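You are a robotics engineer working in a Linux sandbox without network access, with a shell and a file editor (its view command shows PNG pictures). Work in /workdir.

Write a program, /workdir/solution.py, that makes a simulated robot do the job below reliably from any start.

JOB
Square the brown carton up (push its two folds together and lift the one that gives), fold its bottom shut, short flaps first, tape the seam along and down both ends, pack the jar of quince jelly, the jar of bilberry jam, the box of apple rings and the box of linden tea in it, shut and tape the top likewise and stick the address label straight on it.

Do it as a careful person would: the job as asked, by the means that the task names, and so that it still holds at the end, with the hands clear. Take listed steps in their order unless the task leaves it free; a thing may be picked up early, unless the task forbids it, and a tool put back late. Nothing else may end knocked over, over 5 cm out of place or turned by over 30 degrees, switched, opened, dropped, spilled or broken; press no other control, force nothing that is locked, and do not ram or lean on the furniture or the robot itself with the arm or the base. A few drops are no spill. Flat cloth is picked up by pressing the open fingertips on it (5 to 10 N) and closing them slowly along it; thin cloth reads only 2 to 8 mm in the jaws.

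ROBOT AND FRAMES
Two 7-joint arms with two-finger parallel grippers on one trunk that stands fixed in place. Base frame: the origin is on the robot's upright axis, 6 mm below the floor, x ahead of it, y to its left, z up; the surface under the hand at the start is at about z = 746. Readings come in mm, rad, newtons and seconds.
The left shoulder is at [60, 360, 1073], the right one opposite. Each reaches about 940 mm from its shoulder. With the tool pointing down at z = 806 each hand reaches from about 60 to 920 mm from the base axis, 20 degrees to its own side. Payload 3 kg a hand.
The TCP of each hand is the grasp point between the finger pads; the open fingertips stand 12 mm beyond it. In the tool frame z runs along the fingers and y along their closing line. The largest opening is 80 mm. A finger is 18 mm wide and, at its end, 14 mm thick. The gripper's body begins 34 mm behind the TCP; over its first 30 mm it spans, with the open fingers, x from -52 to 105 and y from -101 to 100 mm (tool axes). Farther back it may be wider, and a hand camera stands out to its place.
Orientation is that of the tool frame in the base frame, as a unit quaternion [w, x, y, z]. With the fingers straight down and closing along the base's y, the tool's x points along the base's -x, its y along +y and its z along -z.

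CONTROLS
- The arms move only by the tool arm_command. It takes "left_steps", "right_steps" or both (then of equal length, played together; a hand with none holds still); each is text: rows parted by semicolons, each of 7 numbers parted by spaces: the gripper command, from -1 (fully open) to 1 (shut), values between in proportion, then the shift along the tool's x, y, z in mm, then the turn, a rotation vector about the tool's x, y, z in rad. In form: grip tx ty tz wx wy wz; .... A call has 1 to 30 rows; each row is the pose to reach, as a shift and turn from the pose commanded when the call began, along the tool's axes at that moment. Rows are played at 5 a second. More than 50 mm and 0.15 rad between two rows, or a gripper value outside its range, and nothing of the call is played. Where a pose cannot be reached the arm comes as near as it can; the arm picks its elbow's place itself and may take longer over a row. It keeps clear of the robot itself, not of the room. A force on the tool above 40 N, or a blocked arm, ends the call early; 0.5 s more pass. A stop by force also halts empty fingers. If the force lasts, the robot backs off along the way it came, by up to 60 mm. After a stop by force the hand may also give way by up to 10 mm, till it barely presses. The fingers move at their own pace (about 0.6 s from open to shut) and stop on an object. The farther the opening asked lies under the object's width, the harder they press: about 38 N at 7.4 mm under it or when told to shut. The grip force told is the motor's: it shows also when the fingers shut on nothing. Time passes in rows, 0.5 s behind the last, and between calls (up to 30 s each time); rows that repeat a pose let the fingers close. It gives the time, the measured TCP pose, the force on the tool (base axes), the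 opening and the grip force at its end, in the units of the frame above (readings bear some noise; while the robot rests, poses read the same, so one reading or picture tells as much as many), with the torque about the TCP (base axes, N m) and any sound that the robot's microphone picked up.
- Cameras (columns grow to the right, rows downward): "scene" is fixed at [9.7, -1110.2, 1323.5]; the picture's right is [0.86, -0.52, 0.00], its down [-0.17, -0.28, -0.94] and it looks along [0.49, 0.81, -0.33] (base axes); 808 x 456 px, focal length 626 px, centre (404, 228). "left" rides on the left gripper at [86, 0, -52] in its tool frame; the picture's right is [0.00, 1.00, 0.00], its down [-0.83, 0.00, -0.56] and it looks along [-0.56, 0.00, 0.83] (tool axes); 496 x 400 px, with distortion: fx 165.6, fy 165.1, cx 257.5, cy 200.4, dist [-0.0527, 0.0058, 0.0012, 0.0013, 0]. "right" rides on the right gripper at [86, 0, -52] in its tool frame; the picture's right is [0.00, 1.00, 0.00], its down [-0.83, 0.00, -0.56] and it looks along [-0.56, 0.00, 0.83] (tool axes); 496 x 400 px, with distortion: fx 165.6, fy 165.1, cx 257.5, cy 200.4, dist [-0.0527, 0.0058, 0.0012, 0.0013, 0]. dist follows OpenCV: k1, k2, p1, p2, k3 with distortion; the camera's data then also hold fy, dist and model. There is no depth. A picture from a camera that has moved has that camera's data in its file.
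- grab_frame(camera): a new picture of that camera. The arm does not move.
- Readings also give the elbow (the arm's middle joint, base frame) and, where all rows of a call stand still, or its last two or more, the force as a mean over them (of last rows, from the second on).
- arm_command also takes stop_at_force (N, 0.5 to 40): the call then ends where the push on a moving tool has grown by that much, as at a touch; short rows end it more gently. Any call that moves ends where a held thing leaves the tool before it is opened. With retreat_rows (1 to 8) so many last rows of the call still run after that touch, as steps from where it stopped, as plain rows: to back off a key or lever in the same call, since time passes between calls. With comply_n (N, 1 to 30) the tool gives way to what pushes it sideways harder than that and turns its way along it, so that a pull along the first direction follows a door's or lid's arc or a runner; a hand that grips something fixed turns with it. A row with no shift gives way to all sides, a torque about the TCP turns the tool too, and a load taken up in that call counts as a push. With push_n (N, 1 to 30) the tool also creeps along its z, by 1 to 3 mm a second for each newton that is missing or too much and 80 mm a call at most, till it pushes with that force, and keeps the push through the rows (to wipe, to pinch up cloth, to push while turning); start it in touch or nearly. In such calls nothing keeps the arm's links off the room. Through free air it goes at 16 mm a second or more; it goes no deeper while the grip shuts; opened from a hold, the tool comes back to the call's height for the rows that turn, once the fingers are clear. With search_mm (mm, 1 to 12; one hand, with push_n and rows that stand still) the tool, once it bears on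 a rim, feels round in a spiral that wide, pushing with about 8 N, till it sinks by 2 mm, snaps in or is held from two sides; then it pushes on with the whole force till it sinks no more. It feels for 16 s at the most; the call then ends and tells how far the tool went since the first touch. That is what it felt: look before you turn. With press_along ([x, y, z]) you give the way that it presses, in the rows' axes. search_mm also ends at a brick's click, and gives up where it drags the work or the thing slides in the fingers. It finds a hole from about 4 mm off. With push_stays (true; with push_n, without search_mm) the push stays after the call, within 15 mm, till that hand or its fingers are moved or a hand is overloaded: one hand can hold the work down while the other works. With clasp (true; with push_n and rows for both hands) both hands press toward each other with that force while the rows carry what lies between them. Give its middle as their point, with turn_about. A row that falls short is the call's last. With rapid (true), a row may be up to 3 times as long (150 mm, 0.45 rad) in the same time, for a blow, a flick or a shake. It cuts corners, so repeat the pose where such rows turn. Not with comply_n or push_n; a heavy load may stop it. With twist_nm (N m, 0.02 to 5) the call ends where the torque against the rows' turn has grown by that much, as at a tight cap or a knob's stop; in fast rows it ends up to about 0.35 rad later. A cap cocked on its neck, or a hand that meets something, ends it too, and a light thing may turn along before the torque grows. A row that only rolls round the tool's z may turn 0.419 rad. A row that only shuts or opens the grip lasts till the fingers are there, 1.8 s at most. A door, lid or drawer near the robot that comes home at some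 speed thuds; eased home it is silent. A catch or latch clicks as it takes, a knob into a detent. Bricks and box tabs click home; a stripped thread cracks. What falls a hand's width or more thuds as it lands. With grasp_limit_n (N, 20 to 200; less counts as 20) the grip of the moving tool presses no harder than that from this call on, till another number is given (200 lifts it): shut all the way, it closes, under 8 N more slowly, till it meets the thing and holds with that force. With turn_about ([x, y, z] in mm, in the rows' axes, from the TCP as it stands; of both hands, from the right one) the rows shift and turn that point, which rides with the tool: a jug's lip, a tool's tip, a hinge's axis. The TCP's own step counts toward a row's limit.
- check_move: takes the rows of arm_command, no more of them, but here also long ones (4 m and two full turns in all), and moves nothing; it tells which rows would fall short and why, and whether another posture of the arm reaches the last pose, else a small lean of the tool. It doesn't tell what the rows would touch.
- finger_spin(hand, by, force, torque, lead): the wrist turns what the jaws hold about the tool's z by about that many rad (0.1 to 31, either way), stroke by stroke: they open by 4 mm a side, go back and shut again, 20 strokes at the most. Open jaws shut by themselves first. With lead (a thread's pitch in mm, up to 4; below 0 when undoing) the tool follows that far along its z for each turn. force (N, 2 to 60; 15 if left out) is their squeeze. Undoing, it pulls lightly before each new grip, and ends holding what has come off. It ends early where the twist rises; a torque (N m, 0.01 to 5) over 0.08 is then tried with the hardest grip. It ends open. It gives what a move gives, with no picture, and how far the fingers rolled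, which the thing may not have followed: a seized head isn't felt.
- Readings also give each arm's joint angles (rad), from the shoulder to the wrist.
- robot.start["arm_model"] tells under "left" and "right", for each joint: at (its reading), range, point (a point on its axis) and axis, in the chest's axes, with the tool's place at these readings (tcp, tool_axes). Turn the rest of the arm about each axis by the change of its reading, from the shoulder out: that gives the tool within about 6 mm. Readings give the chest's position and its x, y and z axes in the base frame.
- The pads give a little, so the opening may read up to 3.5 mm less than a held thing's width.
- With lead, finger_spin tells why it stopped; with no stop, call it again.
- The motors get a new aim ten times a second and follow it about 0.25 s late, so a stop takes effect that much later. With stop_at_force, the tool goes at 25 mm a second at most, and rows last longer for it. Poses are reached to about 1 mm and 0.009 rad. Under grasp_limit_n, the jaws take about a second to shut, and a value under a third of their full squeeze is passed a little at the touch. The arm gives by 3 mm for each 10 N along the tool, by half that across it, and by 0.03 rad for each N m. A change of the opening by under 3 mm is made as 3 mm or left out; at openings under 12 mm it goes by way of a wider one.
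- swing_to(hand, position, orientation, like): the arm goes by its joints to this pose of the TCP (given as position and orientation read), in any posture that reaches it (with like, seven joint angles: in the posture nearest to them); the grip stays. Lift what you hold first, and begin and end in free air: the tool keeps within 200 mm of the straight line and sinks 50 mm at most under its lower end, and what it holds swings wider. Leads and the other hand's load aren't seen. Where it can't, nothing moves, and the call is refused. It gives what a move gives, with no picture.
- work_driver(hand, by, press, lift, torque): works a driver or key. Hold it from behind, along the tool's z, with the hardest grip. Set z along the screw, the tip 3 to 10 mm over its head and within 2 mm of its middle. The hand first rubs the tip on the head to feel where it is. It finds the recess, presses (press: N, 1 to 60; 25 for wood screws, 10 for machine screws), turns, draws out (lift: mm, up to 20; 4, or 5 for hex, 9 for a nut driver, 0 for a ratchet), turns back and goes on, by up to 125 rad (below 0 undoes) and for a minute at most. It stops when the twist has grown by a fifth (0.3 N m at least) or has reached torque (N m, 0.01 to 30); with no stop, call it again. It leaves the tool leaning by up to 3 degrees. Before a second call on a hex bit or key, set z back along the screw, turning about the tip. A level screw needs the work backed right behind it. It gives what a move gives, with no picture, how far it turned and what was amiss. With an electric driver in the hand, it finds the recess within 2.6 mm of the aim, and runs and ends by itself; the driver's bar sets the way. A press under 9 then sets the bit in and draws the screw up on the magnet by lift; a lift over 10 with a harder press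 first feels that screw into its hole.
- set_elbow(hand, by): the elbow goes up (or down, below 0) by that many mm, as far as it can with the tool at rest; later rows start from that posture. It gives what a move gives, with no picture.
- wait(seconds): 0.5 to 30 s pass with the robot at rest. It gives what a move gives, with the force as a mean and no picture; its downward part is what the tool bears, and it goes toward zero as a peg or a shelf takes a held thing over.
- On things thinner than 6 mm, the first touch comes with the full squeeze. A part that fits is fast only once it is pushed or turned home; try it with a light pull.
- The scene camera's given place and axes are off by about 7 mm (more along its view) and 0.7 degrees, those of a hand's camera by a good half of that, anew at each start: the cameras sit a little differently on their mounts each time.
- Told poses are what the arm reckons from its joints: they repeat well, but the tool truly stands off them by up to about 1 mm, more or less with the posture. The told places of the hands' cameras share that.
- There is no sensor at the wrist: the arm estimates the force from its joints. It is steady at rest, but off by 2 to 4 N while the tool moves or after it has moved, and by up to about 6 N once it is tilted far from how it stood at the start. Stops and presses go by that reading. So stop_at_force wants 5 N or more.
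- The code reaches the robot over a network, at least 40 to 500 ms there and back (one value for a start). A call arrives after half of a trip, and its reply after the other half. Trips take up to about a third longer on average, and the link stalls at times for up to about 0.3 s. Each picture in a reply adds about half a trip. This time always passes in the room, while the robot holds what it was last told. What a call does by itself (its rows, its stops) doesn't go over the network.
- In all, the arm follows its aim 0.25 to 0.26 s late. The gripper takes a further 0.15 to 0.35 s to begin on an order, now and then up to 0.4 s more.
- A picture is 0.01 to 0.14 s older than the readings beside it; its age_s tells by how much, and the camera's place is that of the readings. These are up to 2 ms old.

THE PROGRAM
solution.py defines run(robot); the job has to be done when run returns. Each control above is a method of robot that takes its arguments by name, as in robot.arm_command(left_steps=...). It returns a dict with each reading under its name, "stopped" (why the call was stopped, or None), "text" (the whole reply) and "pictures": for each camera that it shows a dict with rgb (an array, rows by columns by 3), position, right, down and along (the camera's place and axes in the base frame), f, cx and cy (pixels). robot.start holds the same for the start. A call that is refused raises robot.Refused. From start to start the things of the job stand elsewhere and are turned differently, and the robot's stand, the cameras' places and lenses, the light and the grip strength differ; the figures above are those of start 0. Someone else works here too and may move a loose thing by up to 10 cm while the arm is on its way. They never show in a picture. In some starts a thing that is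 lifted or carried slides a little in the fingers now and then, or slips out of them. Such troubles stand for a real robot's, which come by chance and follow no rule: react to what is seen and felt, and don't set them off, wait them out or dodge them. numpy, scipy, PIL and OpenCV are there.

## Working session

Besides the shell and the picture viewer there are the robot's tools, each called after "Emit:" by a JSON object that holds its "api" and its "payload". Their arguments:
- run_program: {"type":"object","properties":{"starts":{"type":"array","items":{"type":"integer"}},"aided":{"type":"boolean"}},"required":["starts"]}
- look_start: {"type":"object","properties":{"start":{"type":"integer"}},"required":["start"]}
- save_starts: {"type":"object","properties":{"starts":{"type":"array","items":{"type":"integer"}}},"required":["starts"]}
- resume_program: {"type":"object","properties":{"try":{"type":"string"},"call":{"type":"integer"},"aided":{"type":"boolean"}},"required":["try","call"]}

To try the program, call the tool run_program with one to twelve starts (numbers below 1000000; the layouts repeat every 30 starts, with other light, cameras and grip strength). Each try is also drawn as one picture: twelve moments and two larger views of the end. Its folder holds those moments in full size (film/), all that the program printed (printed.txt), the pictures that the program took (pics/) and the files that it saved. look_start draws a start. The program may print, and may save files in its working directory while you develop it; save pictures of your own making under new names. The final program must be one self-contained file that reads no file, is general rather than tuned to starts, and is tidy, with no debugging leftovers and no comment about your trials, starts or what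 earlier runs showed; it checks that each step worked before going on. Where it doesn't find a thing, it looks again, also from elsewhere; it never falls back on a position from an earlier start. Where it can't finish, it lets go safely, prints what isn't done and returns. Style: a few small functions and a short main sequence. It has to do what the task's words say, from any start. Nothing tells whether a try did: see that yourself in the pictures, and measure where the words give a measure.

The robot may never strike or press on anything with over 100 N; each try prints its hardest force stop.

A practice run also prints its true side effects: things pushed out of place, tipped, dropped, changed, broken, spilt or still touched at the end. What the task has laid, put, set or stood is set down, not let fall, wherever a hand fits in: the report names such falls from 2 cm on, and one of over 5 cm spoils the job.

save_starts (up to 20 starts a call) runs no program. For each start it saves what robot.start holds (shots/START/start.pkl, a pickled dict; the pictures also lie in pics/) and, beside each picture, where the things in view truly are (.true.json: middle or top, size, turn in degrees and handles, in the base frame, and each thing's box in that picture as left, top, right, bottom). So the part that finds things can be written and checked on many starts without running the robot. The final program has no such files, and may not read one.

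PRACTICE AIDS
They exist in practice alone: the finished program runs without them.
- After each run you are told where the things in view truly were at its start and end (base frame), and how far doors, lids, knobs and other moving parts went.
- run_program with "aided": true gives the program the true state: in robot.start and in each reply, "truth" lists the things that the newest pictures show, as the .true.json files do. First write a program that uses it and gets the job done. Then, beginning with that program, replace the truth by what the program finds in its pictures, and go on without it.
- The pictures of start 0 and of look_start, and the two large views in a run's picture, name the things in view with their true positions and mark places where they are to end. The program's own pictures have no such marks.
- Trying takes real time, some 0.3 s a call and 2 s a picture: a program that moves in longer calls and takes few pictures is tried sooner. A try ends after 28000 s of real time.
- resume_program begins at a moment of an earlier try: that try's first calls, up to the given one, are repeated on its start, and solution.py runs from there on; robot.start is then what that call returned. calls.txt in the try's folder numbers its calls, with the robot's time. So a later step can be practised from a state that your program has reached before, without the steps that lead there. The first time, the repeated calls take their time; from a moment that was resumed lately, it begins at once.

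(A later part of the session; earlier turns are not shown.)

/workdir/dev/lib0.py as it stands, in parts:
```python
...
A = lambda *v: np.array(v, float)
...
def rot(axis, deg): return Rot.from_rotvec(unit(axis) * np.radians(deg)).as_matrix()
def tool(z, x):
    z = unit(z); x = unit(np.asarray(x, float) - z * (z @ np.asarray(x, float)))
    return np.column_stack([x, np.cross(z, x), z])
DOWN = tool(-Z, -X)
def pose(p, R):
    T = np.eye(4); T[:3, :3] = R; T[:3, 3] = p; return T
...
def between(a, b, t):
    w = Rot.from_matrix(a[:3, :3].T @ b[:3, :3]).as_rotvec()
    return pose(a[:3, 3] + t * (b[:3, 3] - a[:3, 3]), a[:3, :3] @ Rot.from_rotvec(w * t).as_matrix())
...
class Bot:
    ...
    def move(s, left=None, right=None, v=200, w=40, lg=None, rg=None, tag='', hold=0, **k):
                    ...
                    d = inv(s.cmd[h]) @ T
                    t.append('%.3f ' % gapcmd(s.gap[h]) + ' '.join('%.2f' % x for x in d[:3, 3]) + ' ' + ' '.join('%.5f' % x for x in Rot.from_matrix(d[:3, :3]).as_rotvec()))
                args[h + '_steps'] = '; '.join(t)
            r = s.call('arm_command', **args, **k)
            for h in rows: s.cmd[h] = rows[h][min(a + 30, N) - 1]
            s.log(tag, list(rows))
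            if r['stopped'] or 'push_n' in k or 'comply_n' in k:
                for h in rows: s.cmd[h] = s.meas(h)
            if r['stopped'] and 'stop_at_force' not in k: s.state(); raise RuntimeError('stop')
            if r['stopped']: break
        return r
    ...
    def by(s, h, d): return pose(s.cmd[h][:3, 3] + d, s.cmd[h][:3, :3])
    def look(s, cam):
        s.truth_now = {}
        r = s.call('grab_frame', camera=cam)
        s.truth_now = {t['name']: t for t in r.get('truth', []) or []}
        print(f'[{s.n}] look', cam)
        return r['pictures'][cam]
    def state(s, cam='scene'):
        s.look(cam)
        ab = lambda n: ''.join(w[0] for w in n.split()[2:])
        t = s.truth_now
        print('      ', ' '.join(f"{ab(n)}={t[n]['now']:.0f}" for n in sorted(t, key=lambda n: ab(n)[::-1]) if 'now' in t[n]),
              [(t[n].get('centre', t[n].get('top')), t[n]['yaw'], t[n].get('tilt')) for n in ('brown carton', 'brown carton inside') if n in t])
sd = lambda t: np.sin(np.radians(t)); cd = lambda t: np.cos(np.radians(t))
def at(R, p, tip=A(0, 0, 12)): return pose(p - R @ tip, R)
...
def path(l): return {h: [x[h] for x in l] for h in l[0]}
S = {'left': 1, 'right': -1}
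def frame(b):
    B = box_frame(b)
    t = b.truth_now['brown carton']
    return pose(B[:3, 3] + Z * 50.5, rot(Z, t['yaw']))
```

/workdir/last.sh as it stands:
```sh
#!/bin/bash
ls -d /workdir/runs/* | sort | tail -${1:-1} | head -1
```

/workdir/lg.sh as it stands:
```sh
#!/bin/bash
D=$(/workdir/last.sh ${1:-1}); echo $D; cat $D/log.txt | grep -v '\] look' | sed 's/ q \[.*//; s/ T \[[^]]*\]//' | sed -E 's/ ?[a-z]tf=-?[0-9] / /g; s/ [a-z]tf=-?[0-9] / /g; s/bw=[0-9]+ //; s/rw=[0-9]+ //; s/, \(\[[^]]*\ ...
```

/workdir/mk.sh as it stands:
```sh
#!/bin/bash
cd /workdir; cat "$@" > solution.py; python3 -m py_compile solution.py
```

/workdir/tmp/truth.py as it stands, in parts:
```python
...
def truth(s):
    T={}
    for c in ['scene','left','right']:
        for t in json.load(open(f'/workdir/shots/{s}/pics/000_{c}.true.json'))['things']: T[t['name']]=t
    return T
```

```bash
cd /workdir && sed -i "s/| cut -c1-220/| sed -E 's\/ ?[a-z]tf=-?[0-9] \/ \/g; s\/ [a-z]tf=-?[0-9] \/ \/g; s\/bw=[0-9]+ \/\/; s\/rw=[0-9]+ \/\/; s\/, \\\\(\\\\[[^]]*\\\\], [-0-9.]+, None\\\\)\/\/; s\/\\\\.0([],])\/\\\\1\/g' | tr -s ' ' | cut -c1-220/" lg.sh; ./lg.sh; CROP=150,50,650,400 ./show.py -1 5 280 right:0,1,4 left:0,2,8,12 scene:1:
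```

```text
/workdir/runs/019_start5
 bbf=-1 fbf=-1 lbf=92 rbf=93 lw=88 [([499, -55, 870], 5, 90)]
box [495.5 32.1 869.5] [[-0.998, -0.067, 0], [0.067, -0.998, 0.001], [-0, 0.001, 1]] 8 2.4
[2] t=197.9 
 r [422.1, -108.9, 1052.5] err [ 3.1 -39.9 27.6] 0.2 F [2.8, 1, 1.4] gap 0.0 23.2
 ## right hand out of reach, approached as far as the arm can: row 6 (row 6: the arm would meet the other arm; short by 19.0 mm and 0.0 rad)
[3] t=200.0 
 r [422.1, -109, 1039.9] err [ 3.1 -40. 28. ] 0.2 F [0.9, 2, 0.9] gap 0.0 23.1
 bbf=-1 fbf=-1 lbf=92 rbf=93 lw=88 [([499, -55, 870], 5, 90)]
[5] t=201.8 
 r [422.1, -102.6, 1039.7] err [ 4.3 -48.1 28.2] 1.5 F [1, 1.8, -0.7] gap 0.0 22.9
 ## right hand out of reach, approached as far as the arm can: row 2 (row 2: the arm would meet the other arm; short by 8.0 mm and 0.017 rad)
 bbf=-1 fbf=-1 lbf=92 rbf=93 lw=88 [([499, -55, 870], 5, 90)]
[7] t=203.4 
 r [422.2, -102.6, 1039.7] err [ 6.6 -73. 35.3] 6.0 F [1.2, 2, -0.6] gap 0.0 22.8
 ## right hand out of reach, approached as far as the arm can: row 1 (row 1: the arm would meet the other arm; short by 7.0 mm and 0.017 rad)
 bbf=-1 fbf=-1 lbf=92 rbf=93 lw=88 [([499, -55, 870], 5, 90)]
[9] t=205.1 
 r [421.4, -101.3, 1038.9] err [ 6.9 -84.2 41.9] 8.5 F [0.4, 0.9, -0.9] gap 0.0 22.9
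 ## right hand out of reach, approached as far as the arm can: row 1 (row 1: the arm would meet the other arm; short by 6.0 mm and 0.017 rad)
 bbf=-1 fbf=-1 lbf=92 rbf=93 lw=88 [([499, -55, 870], 5, 90)]
[12] t=210.9 
 l [477.4, 227.5, 1063.7] err [-1. -0. -0.8] 0.3 F [-0.4, 0.3, 0.1] gap 79.6 0.1
 bbf=-1 fbf=-1 lbf=63 rbf=85 lw=88 [([498, -54, 870], 4, 90)]
[14] t=213.8 
 r [420.2, -80.7, 1013.4] err [ 7.8 -87.9 39.1] 8.1 F [0.3, 2.1, -0.2] gap 0.0 23.4
 bbf=-1 fbf=-1 lbf=63 rbf=85 lw=88 [([498, -54, 870], 4, 90)]
[16] t=216.4 
 r [418.8, -73.3, 984.6] err [ 7.4 -92. 37.9] 8.1 F [0.5, -0.4, 0.2] gap 0.0 23.1
 bbf=-1 fbf=0 lbf=62 rbf=77 lw=88 [([495, -50, 870], 4, 90)]
[18] t=219.1 
 r [419.2, -69.6, 973.3] err [ 8.4 -94.3 37.3] 8.4 F [0.2, 2.4, 1.1] gap 0.0 22.8
 bbf=-1 fbf=-0 lbf=62 rbf=77 lw=87 [([488, -40, 870], 1, 90)]
[20] t=221.3 
 r [419.2, -69.1, 972.7] err [ 8.4 -93.8 44.7] 7.3 F [-2.1, 3.5, 17.8] gap 0.0 22.4
 bbf=-1 fbf=-0 lbf=62 rbf=77 lw=87 [([488, -40, 870], 1, 90)]
[22] t=226.8 
 r [432.2, -222.7, 1135.1] err [ 6.1 -72.4 61. ] 8.3 F [0.4, 0.5, 1.7] gap 0.0 23.4
 bbf=-1 fbf=-0 lbf=62 rbf=77 lw=87 [([488, -40, 870], 1, 90)]
box [491. 46.5 869.5] [[-1, 0.003, 0], [-0.003, -1, 0], [0, 0, 1]] 8 2.7
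[24] t=228.8 
 r [431.7, -321.7, 1149.3] err [ 5.6 -71.4 75.2] 8.2 F [1.4, 1, 1.1] gap 0.0 23.2
[25] t=232.2 
 l [488.2, 136.1, 1025.7] err [-1.2 -0.4 -0.3] 0.2 F [-0.9, 0.9, 0.4] gap 0.0 31.7
[26] t=234.3 
 l [488.5, 136.3, 1018.8] err [-0.9 -0.2 5.8] 0.1 F [-5.1, 2.2, 17.3] gap 0.0 31.4
 bbf=-1 fbf=-0 lbf=62 rbf=77 lw=87 [([488, -40, 870], 1, 90)]
[28] t=236.5 
 l [488.6, 121.7, 1018.3] err [-1.1 0.2 5.5] 0.1 F [-6.3, 2, 17] gap 0.0 31.9
 bbf=4 fbf=-0 lbf=62 rbf=77 lw=88 [([492, -46, 870], 1, 90)]
[30] t=239.2 STOP stopped in row 7 (left hand): the force on the tool passed its limit at 50 N (the readings are from after the stop); the commanded pose is now the measured one
 l [494.1, 86.7, 1019] err [ 3.7 6.4 21.6] 0.3 F [0.2, 1.1, 14.7] gap 7.8 2.9
 bbf=-2 fbf=-0 lbf=62 rbf=77 lw=87 [([496, -85, 869], 1, 90)]Traceback (most recent call last):
  File "/workdir/./show.py", line 13, in <module>
    fs+= [l[int(i)] for i in sl[0].split(',')] if len(sl)==1 else l[slice(*[int(x) if x else None for x in sl])]
          ~^^^^^^^^
IndexError: list index out of range
```

View /workdir/tmp/m.png

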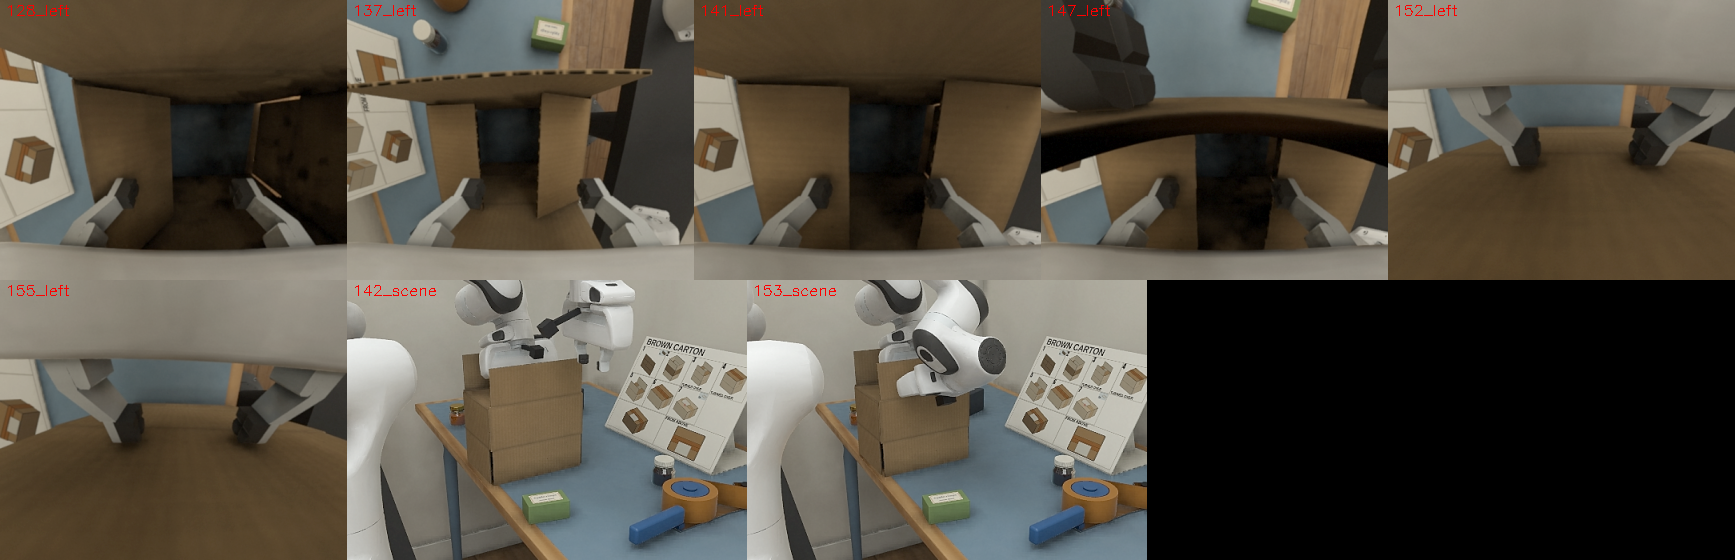

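```bash
cd /workdir && python3 - <<'EOF'
s=open('dev/lib0.py').read()
s=s.replace("if r['stopped'] and 'stop_at_force' not in k: s.state(); raise RuntimeError('stop')","if (r['stopped'] and 'stop_at_force' not in k) or 'out of reach' in r['text']: s.state(); raise SystemExit(0)")
open('dev/lib0.py','w').write(s)
s=open('show.py').read()
s=s.replace("for i in sl[0].split(',')]","for i in sl[0].split(',') if -len(l)<=int(i)<len(l)]")
open('show.py','w').write(s)
EOF
cat > dev/e12.py <<'EOF'
def run(robot):
    b = Bot(robot); zt = 733
    fr = lambda: frame(b) @ pose([0, 0, 0], rot(Z, 90))
    C = fr()
    RL = rot(Y, 22) @ DOWN
    L = lambda a, z, x=5, f=0: C @ at(RL, A(x, a, z), A(-9, f, 12))
    def edge(s, t, dz): return L(s * (122 - 86 * sd(t)), -4 + 87 * cd(t) + 4 * sd(t) - dz)
    RR = rot(X, 80) @ tool(-Z, Y)
    R = lambda a, z: C @ at(RR, A(-87, a, z), A(-9, 0, 12))
    b.move(left=b.by('left', A(0, 50, 150)), right=b.by('right', A(0, -60, 100)))
    b.move(left=[edge(1, 0, -60), edge(-1, 0, -60), edge(-1, 0, -8)], lg=0, right=R(-300, 60))
    b.move(left=edge(-1, 0, 3), v=20, hold=1)
    b.move(left=[edge(-1, t, 3 - min(t, 40) / 30) for t in range(10, 91, 10)] + [edge(-1, 90, 8)], v=40, hold=2); b.state('left')
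    b.move(left=[edge(-1, t, 0) for t in (90, 75, 60, 45, 35)] + [L(20, 110)], v=80); b.move(lg=80, hold=1)
    C = fr(); b.look('left')
    fl = lambda t, r: (120 - r * sd(t) + 4 * cd(t), -4 + r * cd(t) + 4 * sd(t))
    def both(t): return dict(left=L(*fl(t, 78), f=42), right=R(-fl(min(t + 5, 88), 30)[0] + 5, fl(min(t + 5, 88), 30)[1]))
    b.move(left=both(30)['left'], right=[R(-150, 50), R(-100, 50)])
    b.move(**path([both(t) for t in (30, 45, 60)]), v=40, hold=2); b.state('right')
    b.move(**path([both(t) for t in (75, 92)]), v=40, hold=2); b.state('left'); b.look('scene')
    P = pose([-87, -110, 72], RR)
    hinge = lambda t, d=0: C @ pose([-85, d, 0], rot(Y, t)) @ pose([85, 0, 0], np.eye(3)) @ P
    b.move(right=hinge(0), v=80); b.state('right'); b.move(rg=0, hold=2); b.state('right')
    for t in (10, 25, 45):
        b.move(right=hinge(t), w=20, hold=2); b.state('right')
    b.move(left=[L(0, 30, 12), L(0, 120, 20), L(100, 150, 20)], v=80); b.state('left')
    b.move(right=[hinge(55), hinge(65), hinge(72)], w=20, hold=2); b.state('left')
    b.move(right=[hinge(55), hinge(38)], w=30); b.move(rg=30, hold=2); b.move(right=hinge(38, -100)); C = fr(); b.look('left')
    b.move(right=pose([500, -330, 1000], DOWN))
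    G = pose([87, 0, 74], tool(-Z, Y)); up = lambda T, h: pose(T[:3, 3] + Z * h, T[:3, :3])
    b.move(left=[up(C @ G, 50), C @ G], lg=50); b.move(lg=0, hold=2)
    C = pose([500, 30, C[2, 3]], rot(Z, 90))
    b.move(left=C @ G, v=80, hold=2); b.move(lg=50, hold=1); b.move(left=up(C @ G, 40)); b.move(lg=0); b.state()
    E = lambda t, dz: C @ at(tool(-Z, Y), A(87 - 86 * sd(t), 0, 86.5 * cd(t) + 4 * sd(t) - dz))
    b.move(left=E(0, 4), v=20, hold=2)
    for ts in ((5, 10), (20, 30, 40), (55, 70, 85)):
        b.move(left=[E(t, 4 - min(t, 40) / 20) for t in ts], v=40, hold=2); b.state('left')
    b.move(left=[E(t, 0) for t in (75, 60, 45)] + [E(90, -100)], v=80, hold=2); C = frame(b)
    b.move(lg=80, hold=2); b.look('left')
    for z in (30, 12, 4, -2):
        b.move(left=C @ at(DOWN, A(0, 0, z)), v=25, hold=2); b.state('left')
    b.look('scene')
EOF
./mk.sh dev/lib0.py dev/e12.py
```

```text
(no output)
```

Emit:
{"api": "resume_program", "payload": {"try": "014_start5", "call": 68, "aided": true}}

```text
start 5: the program ran to its end; ended at 211 s after 50 calls; force stops 1, the hardest at 52 N; side effects: parcel back bottom is still touched; picture: runs/020_start5/film.png
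truly, at the start (base frame, mm): jar of quince jelly middle [427.0, 408.0, 764.0], turned 179.0 degrees; brown carton inside top [511.0, 136.0, 822.0], turned -88.0 degrees; jar of bilberry jam middle [736.0, -221.0, 764.0], turned 68.0 degrees; box of apple rings middle [432.0, -239.0, 753.0], turned -98.0 degrees; box of linden tea middle [600.0, 367.0, 751.0], turned 173.0 degrees; address label middle [751.0, 377.0, 808.0], turned -59.0 degrees; brown carton back bottom flap middle [469.0, -35.0, 745.0], turned to 0.0 degrees (shut 90.0, open 0.0); brown carton right bottom flap middle [475.0, -70.0, 738.0], turned to -0.0 degrees (shut 90.0, open 0.0); brown carton back wall middle [563.0, -31.0, 745.0], turned to 178.0 degrees (shut 90.0, open 0.0); brown carton right wall middle [565.0, -67.0, 738.0], turned to 2.0 degrees (shut 90.0, open 0.0); brown carton left bottom flap middle [464.0, 170.0, 742.0], turned to 0.0 degrees (shut 90.0, open 0.0); brown carton left wall middle [554.0, 173.0, 742.0], turned to 2.0 degrees (shut 90.0, open 0.0); brown carton front bottom flap middle [462.0, 134.0, 735.0], turned to 0.0 degrees (shut 90.0, open 0.0); brown carton left top flap middle [644.0, 177.0, 742.0], turned to 0.0 degrees (shut 90.0, open 0.0); brown carton back top flap middle [657.0, -27.0, 745.0], turned to 0.0 degrees (shut 90.0, open 0.0); label feeder middle [773.0, 390.0, 771.0], turned -59.0 degrees
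truly, at the end (base frame, mm): brown carton middle [504.0, -85.0, 869.0], turned -1.0 degrees; jar of quince jelly middle [427.0, 408.0, 764.0], turned 179.0 degrees; brown carton inside top [505.0, 1.0, 914.0], turned -1.0 degrees; jar of bilberry jam middle [736.0, -221.0, 764.0], turned 68.0 degrees; box of apple rings middle [432.0, -239.0, 753.0], turned -98.0 degrees; box of linden tea middle [600.0, 367.0, 751.0], turned 173.0 degrees; address label middle [751.0, 377.0, 808.0], turned -59.0 degrees; brown carton back bottom flap middle [507.0, 70.0, 959.0], turned to 25.5 degrees (shut 90.0, open 0.0); brown carton left bottom flap middle [427.0, 3.0, 921.0], turned to 84.2 degrees (shut 90.0, open 0.0); brown carton front bottom flap middle [504.0, -67.0, 959.0], turned to 25.3 degrees (shut 90.0, open 0.0); brown carton right bottom flap middle [584.0, 0.0, 921.0], turned to 84.2 degrees (shut 90.0, open 0.0); brown carton back wall middle [507.0, 88.0, 870.0], turned to 90.1 degrees (shut 90.0, open 0.0); brown carton left wall middle [384.0, 4.0, 870.0], turned to 89.9 degrees (shut 90.0, open 0.0); brown carton right wall middle [627.0, 0.0, 870.0], turned to 89.9 degrees (shut 90.0, open 0.0); brown carton left top flap middle [384.0, 4.0, 780.0], turned to -0.0 degrees (shut 90.0, open 0.0); brown carton right top flap middle [627.0, -1.0, 780.0], turned to -0.0 degrees (shut 90.0, open 0.0)
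truly, parts that move: brown carton back bottom flap turns from 90 (shut) to 0 (open) degrees: 0 at the start, -3 to 25.5 on the way, 25.5 at the end; brown carton right bottom flap turns from 90 (shut) to 0 (open) degrees: -0 at the start, -0.2 to 91.4 on the way, 84.2 at the end; brown carton back wall turns from 90 (shut) to 0 (open) degrees: 178 at the start, 90.1 to 178 on the way, 90.1 at the end; brown carton right wall turns from 90 (shut) to 0 (open) degrees: 2 at the start, 2 to 89.9 on the way, 89.9 at the end; brown carton left bottom flap turns from 90 (shut) to 0 (open) degrees: 0 at the start, 0 to 89.3 on the way, 84.2 at the end; brown carton left wall turns from 90 (shut) to 0 (open) degrees: 2 at the start, 2 to 89.9 on the way, 89.9 at the end; brown carton front bottom flap turns from 90 (shut) to 0 (open) degrees: 0 at the start, -3 to 69.9 on the way, 25.3 at the end; brown carton left top flap turns from 90 (shut) to 0 (open) degrees: 0 at the start, 0 to 0 on the way, -0 at the end
```

```bash
cd /workdir && ./lg.sh; CROP=150,50,650,400 ./show.py -1 5 280 right:0,2,5 left:1,2,4,5,9,13 scene:2,3,-1
```

```text
/workdir/runs/020_start5
 bbf=2 fbf=-2 lbf=43 rbf=-0 lw=85 [([438, 68, 870], -90, 90)]
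box [524.5 61.2 869.5] [[0.022, 1, 0], [-1, 0.022, 0], [0, 0, 1]] 8 4.8
[2] t=124.5 
 l [541, 283.7, 1018.1] err [ 1.1 1.4 -1. ] 0.3 F [-1.3, 0.9, 0.8] gap 79.6 0.0
 r [540.7, -171.9, 969] err [ 0.2 -0.1 0.7] 0.2 F [-0.2, -0.6, 2] gap 80.0 0.0
[3] t=130.6 
 l [526.2, -60.1, 1025.2] err [ 0.5 0.6 -0.3] 0.1 F [-0.5, 1.3, 0.5] gap 0.0 32.6
 r [436.9, -249.2, 991.7] err [-0.6 -0.2 0.8] 0.2 F [0.3, -0.8, 1.3] gap 80.0 0.1
[4] t=132.3 
 l [526.5, -60.5, 1016.5] err [0.8 0.2 2. ] 0.1 F [0.3, 0.1, 5.5] gap 0.0 31.7
[5] t=137.4 
 l [526.9, 24.4, 930.9] err [ 1.2 -0.9 4.4] 1.3 F [1.5, -2.4, 8.3] gap 0.0 31.1
 bbf=-2 fbf=-1 lbf=55 rbf=91 lw=88 [([442, 75, 870], -91, 90)]
[7] t=141.9 
 l [526.6, 81.8, 1044.8] err [0.9 0.5 0.3] 0.2 F [-0.4, 0, 1.1] gap 0.0 31.6
[8] t=143.8 
 l [526.5, 81.7, 1044.7] err [0.8 0.5 0.2] 0.2 F [0.1, 0.2, 0.8] gap 80.0 0.0
 bbf=-2 fbf=-1 lbf=44 rbf=51 lw=86 [([438, 79, 870], -91, 90)]
box [524.7 72.3 869.5] [[0.041, 0.999, 0.002], [-0.999, 0.041, 0.004], [0.004, -0.002, 1]] 7 4.1
[11] t=147.2 
 l [527.1, 114.9, 1000.5] err [0.5 0.1 0.5] 0.3 F [0.4, 0.8, 0.4] gap 80.0 0.0
 r [434.9, -36.7, 981.2] err [-0.9 -0.3 0.3] 0.4 F [-0.8, -0.8, 1.2] gap 80.0 0.1
[12] t=150.5 
 l [527, 85.1, 973.4] err [0.9 0.4 0.5] 0.3 F [1.8, 2.2, 1.6] gap 80.0 0.1
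 r [436.5, -27.3, 945.4] err [ 0.5 -1.4 2.2] 0.6 F [0.6, -4.8, 7.3] gap 80.0 0.1
 bbf=-3 fbf=-3 lbf=59 rbf=59 lw=86 [([440, 80, 870], -91, 90)]
[14] t=153.4 
 l [527, 72.6, 935.2] err [1.2 0.4 3.5] 0.7 F [1.7, 3.9, 9.4] gap 79.2 0.1
 r [435.7, -22.2, 932.5] err [-0.3 -0.6 0.5] 0.3 F [-0.2, -0.1, 3.1] gap 80.0 0.1
 bbf=-2 fbf=-2 lbf=87 rbf=86 lw=88 [([443, 64, 870], -93, 90)]
[17] t=156.2 
 r [434.9, -36.5, 991.4] err [-0.9 -0.3 -0.6] 0.2 F [1.2, 0.2, 2.2] gap 80.0 0.1
 bbf=-2 fbf=-2 lbf=88 rbf=86 lw=88 [([443, 64, 870], -93, 90)]
[19] t=158.8 
 r [435.8, -37, 991.8] err [ 0. -0.8 -0.2] 0.6 F [4, -1.2, 1.5] gap 3.5 41.0
 bbf=-2 fbf=-0 lbf=88 rbf=86 lw=88 [([442, 63, 870], -93, 90)]
[21] t=161.2 
 r [447.9, -37.3, 991.4] err [-0.4 -0.9 0.2] 0.9 F [-0.1, -3.6, 0.7] gap 3.5 40.8
 bbf=-2 fbf=9 lbf=89 rbf=87 lw=88 [([443, 63, 870], -93, 90)]
[23] t=163.8 
 r [466.1, -38.4, 986.6] err [-0.3 -1.7 0.5] 0.9 F [-2, -4.7, 1.9] gap 3.5 41.2
 bbf=-2 fbf=24 lbf=89 rbf=87 lw=88 [([443, 63, 870], -93, 90)]
[25] t=166.7 
 r [487.2, -39.3, 972.4] err [-0.1 -2.2 0.1] 1.0 F [0.6, -4, 2.1] gap 3.5 41.5
 bbf=-2 fbf=44 lbf=89 rbf=87 lw=88 [([443, 63, 870], -93, 90)]
[27] t=171.4 
 l [543.1, 172.9, 1084.7] err [0.5 0.9 0.2] 0.2 F [0.2, -1, 0.6] gap 80.0 0.1
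 bbf=-1 fbf=44 lbf=89 rbf=84 lw=88 [([440, 64, 871], -92, 90)]
[29] t=174.8 
 r [506, -37.7, 946.1] err [ 0.4 -0.3 2. ] 1.0 F [-1.4, -0.5, 6.1] gap 3.1 41.6
 bbf=-1 fbf=70 lbf=89 rbf=88 lw=88 [([442, 65, 871], -92, 90)]
[31] t=177.4 
 r [480.5, -36.7, 978] err [-0. 0.2 0.1] 0.3 F [0.8, -0.1, 1.2] gap 3.1 40.9
[32] t=179.3 
 r [480.7, -36.8, 978] err [0.2 0.1 0.1] 0.3 F [0.5, -0.2, 1.1] gap 30.4 0.1
[33] t=180.7 
 r [478.6, -136.7, 977.6] err [-0.2 0.2 -0.3] 0.3 F [-2.2, 1, 1.4] gap 30.4 0.0
 bbf=-1 fbf=33 lbf=88 rbf=82 lw=88 [([439, 65, 870], -92, 90)]
box [525.7 59. 869.5] [[0.044, 0.999, 0], [-0.999, 0.044, 0.001], [0.001, -0, 1]] 6 2.2
[36] t=186.3 
 r [500.1, -330.3, 999.9] err [ 0.1 -0.3 -0.1] 0.2 F [1.2, 1.9, -1.1] gap 30.4 0.1
[37] t=190.2 
 l [613.5, 56.3, 993.5] err [ 0.9 0.3 -0.5] 0.3 F [-0.8, 2.3, 0.3] gap 49.9 0.1
[38] t=192.4 
 l [613.4, 56.3, 993.8] err [ 0.8 0.3 -0.2] 0.2 F [-1.5, 1.9, 0.4] gap 3.1 40.7
[39] t=196.1 
 l [500.8, 116.9, 994.1] err [ 0.8 -0.1 0.1] 0.1 F [1.2, 1, 2.6] gap 3.1 41.0
[40] t=198.0 
 l [500.6, 117, 993.2] err [ 0.6 0. -0.8] 0.2 F [1.2, 1.3, -1.1] gap 49.5 0.1
[41] t=199.1 
 l [500.2, 117.6, 1033.6] err [ 0.2 0.6 -0.4] 0.2 F [1.4, 0.9, -1.1] gap 49.5 0.1
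[42] t=200.8 
 l [500.4, 117.6, 1033.8] err [ 0.4 0.6 -0.2] 0.2 F [1.6, 0.8, -1.1] gap 0.0 30.8
 bbf=0 fbf=32 lbf=88 rbf=82 lw=88 [([498, -56, 870], 0, 90)]
[44] t=203.6 
 l [500.9, 116.1, 1018.5] err [ 0.9 -0.9 4. ] 0.2 F [-1.5, 2.1, 10.8] gap 0.0 30.3
[45] t=205.3 
 l [500.7, 102.7, 1017.9] err [0.7 0.6 3.5] 0.1 F [-1, 3.6, 10.9] gap 0.0 31.1
 bbf=7 fbf=29 lbf=88 rbf=82 lw=88 [([500, -61, 870], 0, 90)]
[47] t=208.3 
 l [500.8, 60.2, 1009.1] err [ 0.8 -1.5 10.3] 0.2 F [-3.9, 2.1, 28.4] gap 0.0 30.7
 bbf=23 fbf=22 lbf=84 rbf=84 btf=-16 lw=90 [([504, -80, 868], 0, 90)]
[49] t=210.3 STOP stopped in row 3 (left hand): the force on the tool passed its limit at 52 N (the readings are from after the stop); the commanded pose is now the measured one
 l [502.7, 49.9, 1010.5] err [ 2.7 18.6 69. ] 0.3 F [2.8, 3, 9.9] gap 0.8 0.0
 bbf=26 fbf=25 lbf=84 rbf=84 lw=90 [([504, -85, 869], -1, 90)]
```

View /workdir/tmp/m.png

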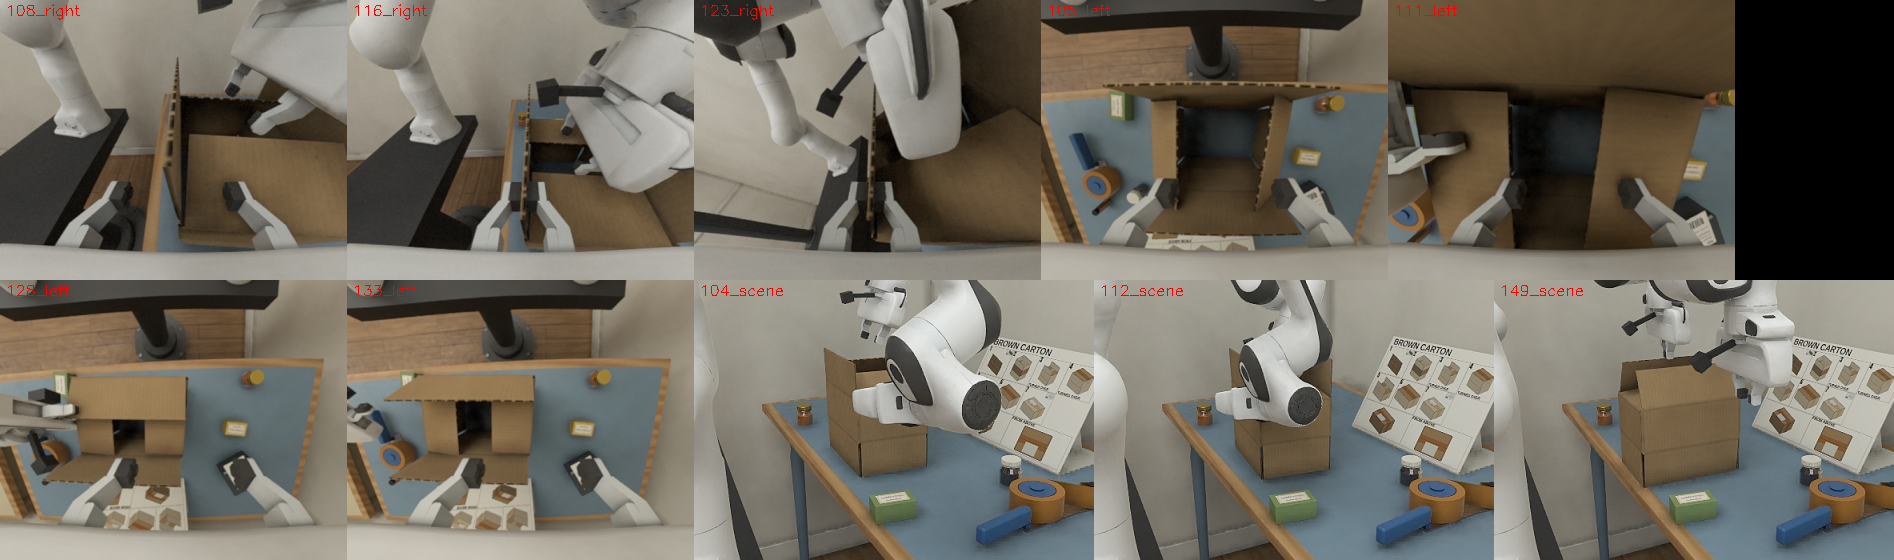

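```bash
cd /workdir && cat > dev/e13.py <<'EOF'
def run(robot):
    b = Bot(robot); zt = 733
    fr = lambda: frame(b) @ pose([0, 0, 0], rot(Z, 90))
    C = fr(); C[2, 3] = 920.5
    RR = rot(X, 80) @ tool(-Z, Y)
    P = pose([-87, -110, 72], RR)
    F = {'right': np.eye(4), 'left': pose([0, 0, 0], rot(Z, 180))}
    hinge = lambda h, t, d=0, z=0: C @ F[h] @ pose([-85, d, z], rot(Y, t)) @ pose([85, 0, 0], np.eye(3)) @ P
    b.move(left=[hinge('left', 0, -120, 60), hinge('left', 0, -60), hinge('left', 0)], lg=50); b.move(lg=0, hold=2); b.state('left')
    for t in (15, 35, 68):
        b.move(left=hinge('left', t), w=20, hold=2); b.state('left')
    b.move(**path([{h: hinge(h, t) for h in S} for t in (55, 36)]), w=30); b.move(lg=30, rg=30, hold=1)
    b.move(**{h: hinge(h, 36, -60) for h in S}); C = fr(); C[2, 3] = 920.5
    RV = rot(X, 15) @ tool(-Z, -Y)
    def press(h, t, dz=0, r=66): return C @ F[h] @ at(RV, A(-85 + r * sd(t) - 4 * cd(t), -85, r * cd(t) + 4 * sd(t) - dz), A(9, 19, 12))
    b.move(**path([{h: hinge(h, 0, -80, 60) for h in S}, {h: press(h, 15, -70) for h in S}]))
    b.move(**path([{h: press(h, t) for h in S} for t in (15, 30, 45, 55)]), v=50, hold=2); b.state('left')
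    b.move(**path([{h: press(h, t) for h in S} for t in (70, 80, 90)]), v=30, hold=2); b.state('left')
    b.move(**{h: press(h, 90, 6) for h in S}, v=15, hold=2); b.state()
    C0 = C; C1 = pose([510, 0, C[2, 3]], rot(Z, 90)); l = []
    for t in np.linspace(0, 1, 10)[1:]:
        C = between(C0, C1, t); l.append({h: press(h, 90, 6) for h in S})
    b.move(**path(l), w=30, hold=2); frame(b)
    b.move(left=press('left', 90, 9), right=press('right', 90, -120), v=80, hold=2); b.state('right')
    G = pose(b.truth['blue tape gun']['centre'], rot(Z, b.truth['blue tape gun']['yaw']))
    T = G @ pose([-45, -16.5, 2], DOWN)
    up = lambda T, h: pose(T[:3, 3] + Z * h, T[:3, :3])
    b.move(right=[pose([560, -200, 1050], tool(-Z, -Y)), up(T, 200), up(T, 60)], rg=50); b.move(right=T, v=80, hold=2)
    b.move(rg=0, hold=2); b.move(right=up(T, 280), v=150, hold=1); frame(b)
EOF
./mk.sh dev/lib0.py dev/e13.py
```

```text
(no output)
```

Emit:
{"api": "resume_program", "payload": {"try": "020_start5", "call": 97, "aided": true}}

```text
start 5: the program ran to its end; ended at 204 s after 16 calls; force stops 0; side effects: none; picture: runs/021_start5/film.png
truly, at the start (base frame, mm): jar of quince jelly middle [427.0, 408.0, 764.0], turned 179.0 degrees; brown carton inside top [511.0, 136.0, 822.0], turned -88.0 degrees; jar of bilberry jam middle [736.0, -221.0, 764.0], turned 68.0 degrees; box of apple rings middle [432.0, -239.0, 753.0], turned -98.0 degrees; box of linden tea middle [600.0, 367.0, 751.0], turned 173.0 degrees; address label middle [751.0, 377.0, 808.0], turned -59.0 degrees; brown carton back bottom flap middle [469.0, -35.0, 745.0], turned to 0.0 degrees (shut 90.0, open 0.0); brown carton right bottom flap middle [475.0, -70.0, 738.0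], turned to -0.0 degrees (shut 90.0, open 0.0); brown carton back wall middle [563.0, -31.0, 745.0], turned to 178.0 degrees (shut 90.0, open 0.0); brown carton right wall middle [565.0, -67.0, 738.0], turned to 2.0 degrees (shut 90.0, open 0.0); brown carton left bottom flap middle [464.0, 170.0, 742.0], turned to 0.0 degrees (shut 90.0, open 0.0); brown carton left wall middle [554.0, 173.0, 742.0], turned to 2.0 degrees (shut 90.0, open 0.0); brown carton front bottom flap middle [462.0, 134.0, 735.0], turned to 0.0 degrees (shut 90.0, open 0.0); brown carton left top flap middle [644.0, 177.0, 742.0], turned to 0.0 degrees (shut 90.0, open 0.0); brown carton back top flap middle [657.0, -27.0, 745.0], turned to 0.0 degrees (shut 90.0, open 0.0); label feeder middle [773.0, 390.0, 771.0], turned -59.0 degrees
truly, at the end (base frame, mm): brown carton middle [442.0, 58.0, 870.0], turned -92.0 degrees; jar of quince jelly middle [427.0, 408.0, 764.0], turned 179.0 degrees; brown carton inside top [528.0, 55.0, 914.0], turned -92.0 degrees; jar of bilberry jam middle [736.0, -221.0, 764.0], turned 68.0 degrees; box of apple rings middle [432.0, -239.0, 753.0], turned -98.0 degrees; address label middle [751.0, 377.0, 808.0], turned -59.0 degrees; brown carton back bottom flap middle [591.0, 53.0, 956.0], turned to 33.9 degrees (shut 90.0, open 0.0); brown carton front bottom flap middle [467.0, 57.0, 956.0], turned to 35.4 degrees (shut 90.0, open 0.0); brown carton right bottom flap middle [525.0, -24.0, 920.0], turned to 85.9 degrees (shut 90.0, open 0.0); brown carton left bottom flap middle [531.0, 134.0, 920.0], turned to 85.8 degrees (shut 90.0, open 0.0); brown carton right wall middle [524.0, -67.0, 870.0], turned to 89.9 degrees (shut 90.0, open 0.0); brown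 carton left wall middle [533.0, 177.0, 870.0], turned to 89.9 degrees (shut 90.0, open 0.0); brown carton back wall middle [615.0, 52.0, 870.0], turned to 90.1 degrees (shut 90.0, open 0.0); brown carton right top flap middle [524.0, -67.0, 780.0], turned to -0.0 degrees (shut 90.0, open 0.0); brown carton left top flap middle [533.0, 177.0, 780.0], turned to -0.0 degrees (shut 90.0, open 0.0); brown carton front top flap middle [442.0, 58.0, 776.0], turned to 1.1 degrees (shut 90.0, open 0.0)
truly, parts that move: brown carton back bottom flap turns from 90 (shut) to 0 (open) degrees: 0 at the start, -3 to 66.7 on the way, 33.9 at the end; brown carton right bottom flap turns from 90 (shut) to 0 (open) degrees: -0 at the start, -0.2 to 91.4 on the way, 85.9 at the end; brown carton back wall turns from 90 (shut) to 0 (open) degrees: 178 at the start, 88.8 to 178 on the way, 90.1 at the end; brown carton right wall turns from 90 (shut) to 0 (open) degrees: 2 at the start, 2 to 91.2 on the way, 89.9 at the end; brown carton left bottom flap turns from 90 (shut) to 0 (open) degrees: 0 at the start, 0 to 89.3 on the way, 85.8 at the end; brown carton left wall turns from 90 (shut) to 0 (open) degrees: 2 at the start, 2 to 91.2 on the way, 89.9 at the end; brown carton front bottom flap turns from 90 (shut) to 0 (open) degrees: 0 at the start, -3 to 70.1 on the way, 35.4 at the end; brown carton left top flap turns from 90 (shut) to 0 (open) degrees: 0 at the start, 0 to 0 on the way, -0 at the end
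```

```bash
cd /workdir && ./lg.sh; CROP=150,50,650,400 ./show.py -1 4 280 left:3,4,5 right:0 scene:1:
```

```text
/workdir/runs/021_start5
 bbf=-1 fbf=70 lbf=89 rbf=88 lw=88 [([442, 65, 871], -92, 90)]
box [528.4 58.8 870.4] [[0.045, 0.999, -0], [-0.999, 0.045, 0.008], [0.008, -0, 1]] 8 2.4
[2] t=179.8 
 l [619.2, 165.8, 991.9] err [ 0. 0.2 -0.6] 0.3 F [-0.3, 0.7, 0.2] gap 49.9 0.1
[3] t=182.0 
 l [619.5, 165.6, 992.1] err [ 0.3 -0. -0.4] 0.4 F [-1, 0.9, 0.8] gap 2.7 40.7
 bbf=0 fbf=70 lbf=89 rbf=88 lw=88 [([441, 65, 871], -92, 90)]
[5] t=184.7 
 l [600.8, 166.5, 990.3] err [ 0.3 0.2 -0.3] 0.6 F [1, 0.8, 1.1] gap 2.7 41.2
 bbf=14 fbf=70 lbf=89 rbf=88 lw=88 [([442, 65, 870], -92, 90)]
[7] t=187.6 
 l [578.4, 167.3, 980.4] err [ 0.9 0.2 -0.2] 0.7 F [-0.2, -0.4, 0.7] gap 2.7 41.1
 bbf=34 fbf=70 lbf=89 rbf=88 lw=88 [([442, 65, 870], -92, 90)]
[9] t=191.2 
 l [551.9, 168, 949.3] err [ 0.7 -0. -0. ] 0.8 F [0.2, 1.6, 1.5] gap 2.7 41.4
 bbf=67 fbf=70 lbf=89 rbf=89 lw=88 [([441, 65, 870], -92, 90)]
[11] t=194.0 
 l [576.6, 165.4, 979.5] err [ 0.1 -1.7 -0.4] 0.2 F [-0.1, -2.3, 0.7] gap 2.7 41.3
 r [480.3, -48.4, 978.3] err [ 0. 1.2 -1.6] 0.8 F [0.6, 1.9, 2.4] gap 3.1 41.2
[12] t=195.6 
 l [577.2, 167, 979.6] err [ 0.7 -0.1 -0.3] 0.2 F [-0.6, -0.4, 0.3] gap 30.0 0.1
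 r [480.1, -49.4, 979.1] err [-0.2 0.2 -0.8] 0.9 F [0.6, -0.6, 1.7] gap 30.4 0.0
[13] t=197.0 
 l [579.3, 227.1, 980.1] err [ 0.7 -0. 0.2] 0.2 F [0.4, 0.7, 1] gap 30.0 0.0
 r [477.7, -109.8, 979] err [-0.5 -0.2 -0.9] 0.9 F [-1.1, 0.1, 1.2] gap 30.4 0.0
 bbf=34 fbf=35 lbf=86 rbf=86 lw=90 [([442, 58, 870], -92, 90)]
box [528.3 55. 869.5] [[0.036, 0.999, -0], [-0.999, 0.036, 0.002], [0.002, 0, 1]] 7 2.1
[15] t=203.2 
 l [592.9, 156.4, 1065.6] err [ 9.1 23.9 -3.6] 38.9 F [1, 0.9, -0.2] gap 30.0 0.0
 r [463.9, -50.1, 1064.1] err [ -8.8 -27.6 -5.1] 44.8 F [-0.1, 1.4, 0.8] gap 30.4 0.1
 ## right hand out of reach, approached as far as the arm can: row 23 (row 23: joint 5, 6 at its end (1 is at the shoulder); short by 4.0 mm and 0.105 rad)
 bbf=34 fbf=35 lbf=86 rbf=86 lw=90 [([442, 58, 870], -92, 90)]
```

View /workdir/tmp/m.png

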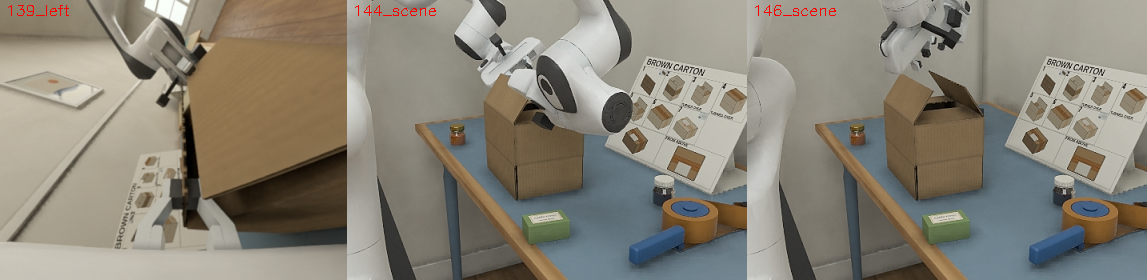

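```bash
cd /workdir && python3 - <<'EOF'
s=open('dev/e13.py').read().split('\n')
i=[k for k,l in enumerate(s) if "b.move(left=[hinge('left', 0, -120" in l][0]
j=[k for k,l in enumerate(s) if "RV = rot" in l][0]
s='\n'.join(s[:i]+s[j:])
s=s.replace("{h: hinge(h, 0, -80, 60) for h in S}, {h: press(h, 15, -70) for h in S}","{h: hinge(h, 0, -80, 60) for h in S}, {h: C @ pose([0, S[h] * 200, 150], DOWN) for h in S}, {h: C @ pose([0, S[h] * 200, 150], tool(-Z, S[h] * Y)) for h in S}, {h: press(h, 15, -70) for h in S}")
open('dev/e14.py','w').write(s)
EOF
./mk.sh dev/lib0.py dev/e14.py
```

```text
(no output)
```

Emit:
{"api": "resume_program", "payload": {"try": "021_start5", "call": 111, "aided": true}}

```text
start 5: the program ran to its end; ended at 215 s after 7 calls; force stops 1, the hardest at 40 N; side effects: parcel back bottom is still touched; parcel front bottom is still touched; picture: runs/022_start5/film.png
truly, at the start (base frame, mm): jar of quince jelly middle [427.0, 408.0, 764.0], turned 179.0 degrees; brown carton inside top [511.0, 136.0, 822.0], turned -88.0 degrees; jar of bilberry jam middle [736.0, -221.0, 764.0], turned 68.0 degrees; box of apple rings middle [432.0, -239.0, 753.0], turned -98.0 degrees; box of linden tea middle [600.0, 367.0, 751.0], turned 173.0 degrees; address label middle [751.0, 377.0, 808.0], turned -59.0 degrees; brown carton back bottom flap middle [469.0, -35.0, 745.0], turned to 0.0 degrees (shut 90.0, open 0.0); brown carton right bottom flap middle [475.0, -70.0, 738.0], turned to -0.0 degrees (shut 90.0, open 0.0); brown carton back wall middle [563.0, -31.0, 745.0], turned to 178.0 degrees (shut 90.0, open 0.0); brown carton right wall middle [565.0, -67.0, 738.0], turned to 2.0 degrees (shut 90.0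, open 0.0); brown carton left bottom flap middle [464.0, 170.0, 742.0], turned to 0.0 degrees (shut 90.0, open 0.0); brown carton left wall middle [554.0, 173.0, 742.0], turned to 2.0 degrees (shut 90.0, open 0.0); brown carton front bottom flap middle [462.0, 134.0, 735.0], turned to 0.0 degrees (shut 90.0, open 0.0); brown carton left top flap middle [644.0, 177.0, 742.0], turned to 0.0 degrees (shut 90.0, open 0.0); brown carton back top flap middle [657.0, -27.0, 745.0], turned to 0.0 degrees (shut 90.0, open 0.0); label feeder middle [773.0, 390.0, 771.0], turned -59.0 degrees
truly, at the end (base frame, mm): brown carton middle [445.0, 43.0, 870.0], turned -81.0 degrees; jar of quince jelly middle [427.0, 408.0, 764.0], turned 179.0 degrees; brown carton inside top [531.0, 56.0, 914.0], turned -81.0 degrees; jar of bilberry jam middle [736.0, -221.0, 764.0], turned 68.0 degrees; box of apple rings middle [432.0, -239.0, 753.0], turned -98.0 degrees; brown carton right bottom flap middle [544.0, -23.0, 917.0], turned to 88.7 degrees (shut 90.0, open 0.0); brown carton left bottom flap middle [518.0, 133.0, 917.0], turned to 88.8 degrees (shut 90.0, open 0.0); brown carton back bottom flap middle [579.0, 61.0, 939.0], turned to 63.7 degrees (shut 90.0, open 0.0); brown carton front bottom flap middle [484.0, 49.0, 938.0], turned to 65.6 degrees (shut 90.0, open 0.0); brown carton left wall middle [512.0, 175.0, 870.0], turned to 88.9 degrees (shut 90.0, open 0.0); brown carton right wall middle [550.0, -65.0, 870.0], turned to 88.9 degrees (shut 90.0, open 0.0); brown carton back wall middle [617.0, 67.0, 870.0], turned to 91.1 degrees (shut 90.0, open 0.0); brown carton left top flap middle [512.0, 175.0, 780.0], turned to -0.0 degrees (shut 90.0, open 0.0); brown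 carton right top flap middle [550.0, -65.0, 780.0], turned to -0.0 degrees (shut 90.0, open 0.0); brown carton front top flap middle [445.0, 43.0, 776.0], turned to 0.1 degrees (shut 90.0, open 0.0); label feeder middle [773.0, 390.0, 771.0], turned -59.0 degrees
truly, parts that move: brown carton back bottom flap turns from 90 (shut) to 0 (open) degrees: 0 at the start, -1.4 to 66.7 on the way, 63.7 at the end; brown carton right bottom flap turns from 90 (shut) to 0 (open) degrees: -0 at the start, -0 to 89.2 on the way, 88.7 at the end; brown carton back wall turns from 90 (shut) to 0 (open) degrees: 178 at the start, 88.8 to 178 on the way, 91.1 at the end; brown carton right wall turns from 90 (shut) to 0 (open) degrees: 2 at the start, 2 to 91.2 on the way, 88.9 at the end; brown carton left bottom flap turns from 90 (shut) to 0 (open) degrees: 0 at the start, 0 to 89.3 on the way, 88.8 at the end; brown carton left wall turns from 90 (shut) to 0 (open) degrees: 2 at the start, 2 to 91.2 on the way, 88.9 at the end; brown carton front bottom flap turns from 90 (shut) to 0 (open) degrees: 0 at the start, 0 to 70.1 on the way, 65.6 at the end; brown carton left top flap turns from 90 (shut) to 0 (open) degrees: 0 at the start, 0 to 0 on the way, -0 at the end
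```

```bash
cd /workdir && ./lg.sh; CROP=150,50,650,400 ./show.py -1 4 280 left:0,1 right:0 scene:1:
```

```text
/workdir/runs/022_start5
 bbf=34 fbf=35 lbf=86 rbf=86 lw=90 [([442, 58, 870], -92, 90)]
box [528.5 55. 869.5] [[0.036, 0.999, 0], [-0.999, 0.036, 0], [0, 0, 1]] 6 2.1
[2] t=205.0 
 l [534.7, 255, 1069.5] err [-0.8 0.1 -1. ] 0.4 F [0.9, 0.7, 0.7] gap 30.0 0.0
 r [521.8, -144, 1070.9] err [0.3 0.9 0.4] 0.2 F [0.7, 0.9, 0.2] gap 30.4 0.0
[3] t=207.1 
 l [583.8, 132.1, 1068.8] err [-0.2 -0.4 -0.4] 0.4 F [0.5, 1.1, -0.3] gap 30.0 0.2
 r [472.3, -22.1, 1069] err [-0.7 0.4 -0.2] 0.3 F [1.7, 1.6, 0.2] gap 30.4 0.1
[4] t=211.0 
 l [545.7, 133.9, 975.8] err [0.2 0. 0.2] 0.4 F [0.3, 1.1, 2.4] gap 30.0 0.4
 r [511.9, -24.1, 976.2] err [ 0.4 -0.2 0.6] 0.1 F [-0.8, 1.3, 1.8] gap 30.4 0.3
 bbf=54 fbf=55 lbf=88 rbf=88 lw=90 [([441, 55, 870], -90, 90)]
[6] t=213.9 STOP stopped in row 8 (right hand): the force on the tool passed its limit at 40 N (the readings are from after the stop); the commanded pose is now the measured one
 l [541.3, 134.2, 959.3] err [10. -0.2 20.9] 4.2 F [1.2, 0.3, 8] gap 29.6 0.0
 r [524.5, -23.2, 961.2] err [-1.2 1.2 22.8] 2.1 F [-0.7, 1.7, 8.5] gap 30.0 0.1
 bbf=64 fbf=66 lbf=89 rbf=89 lw=89 [([445, 43, 870], -81, 90)]
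```

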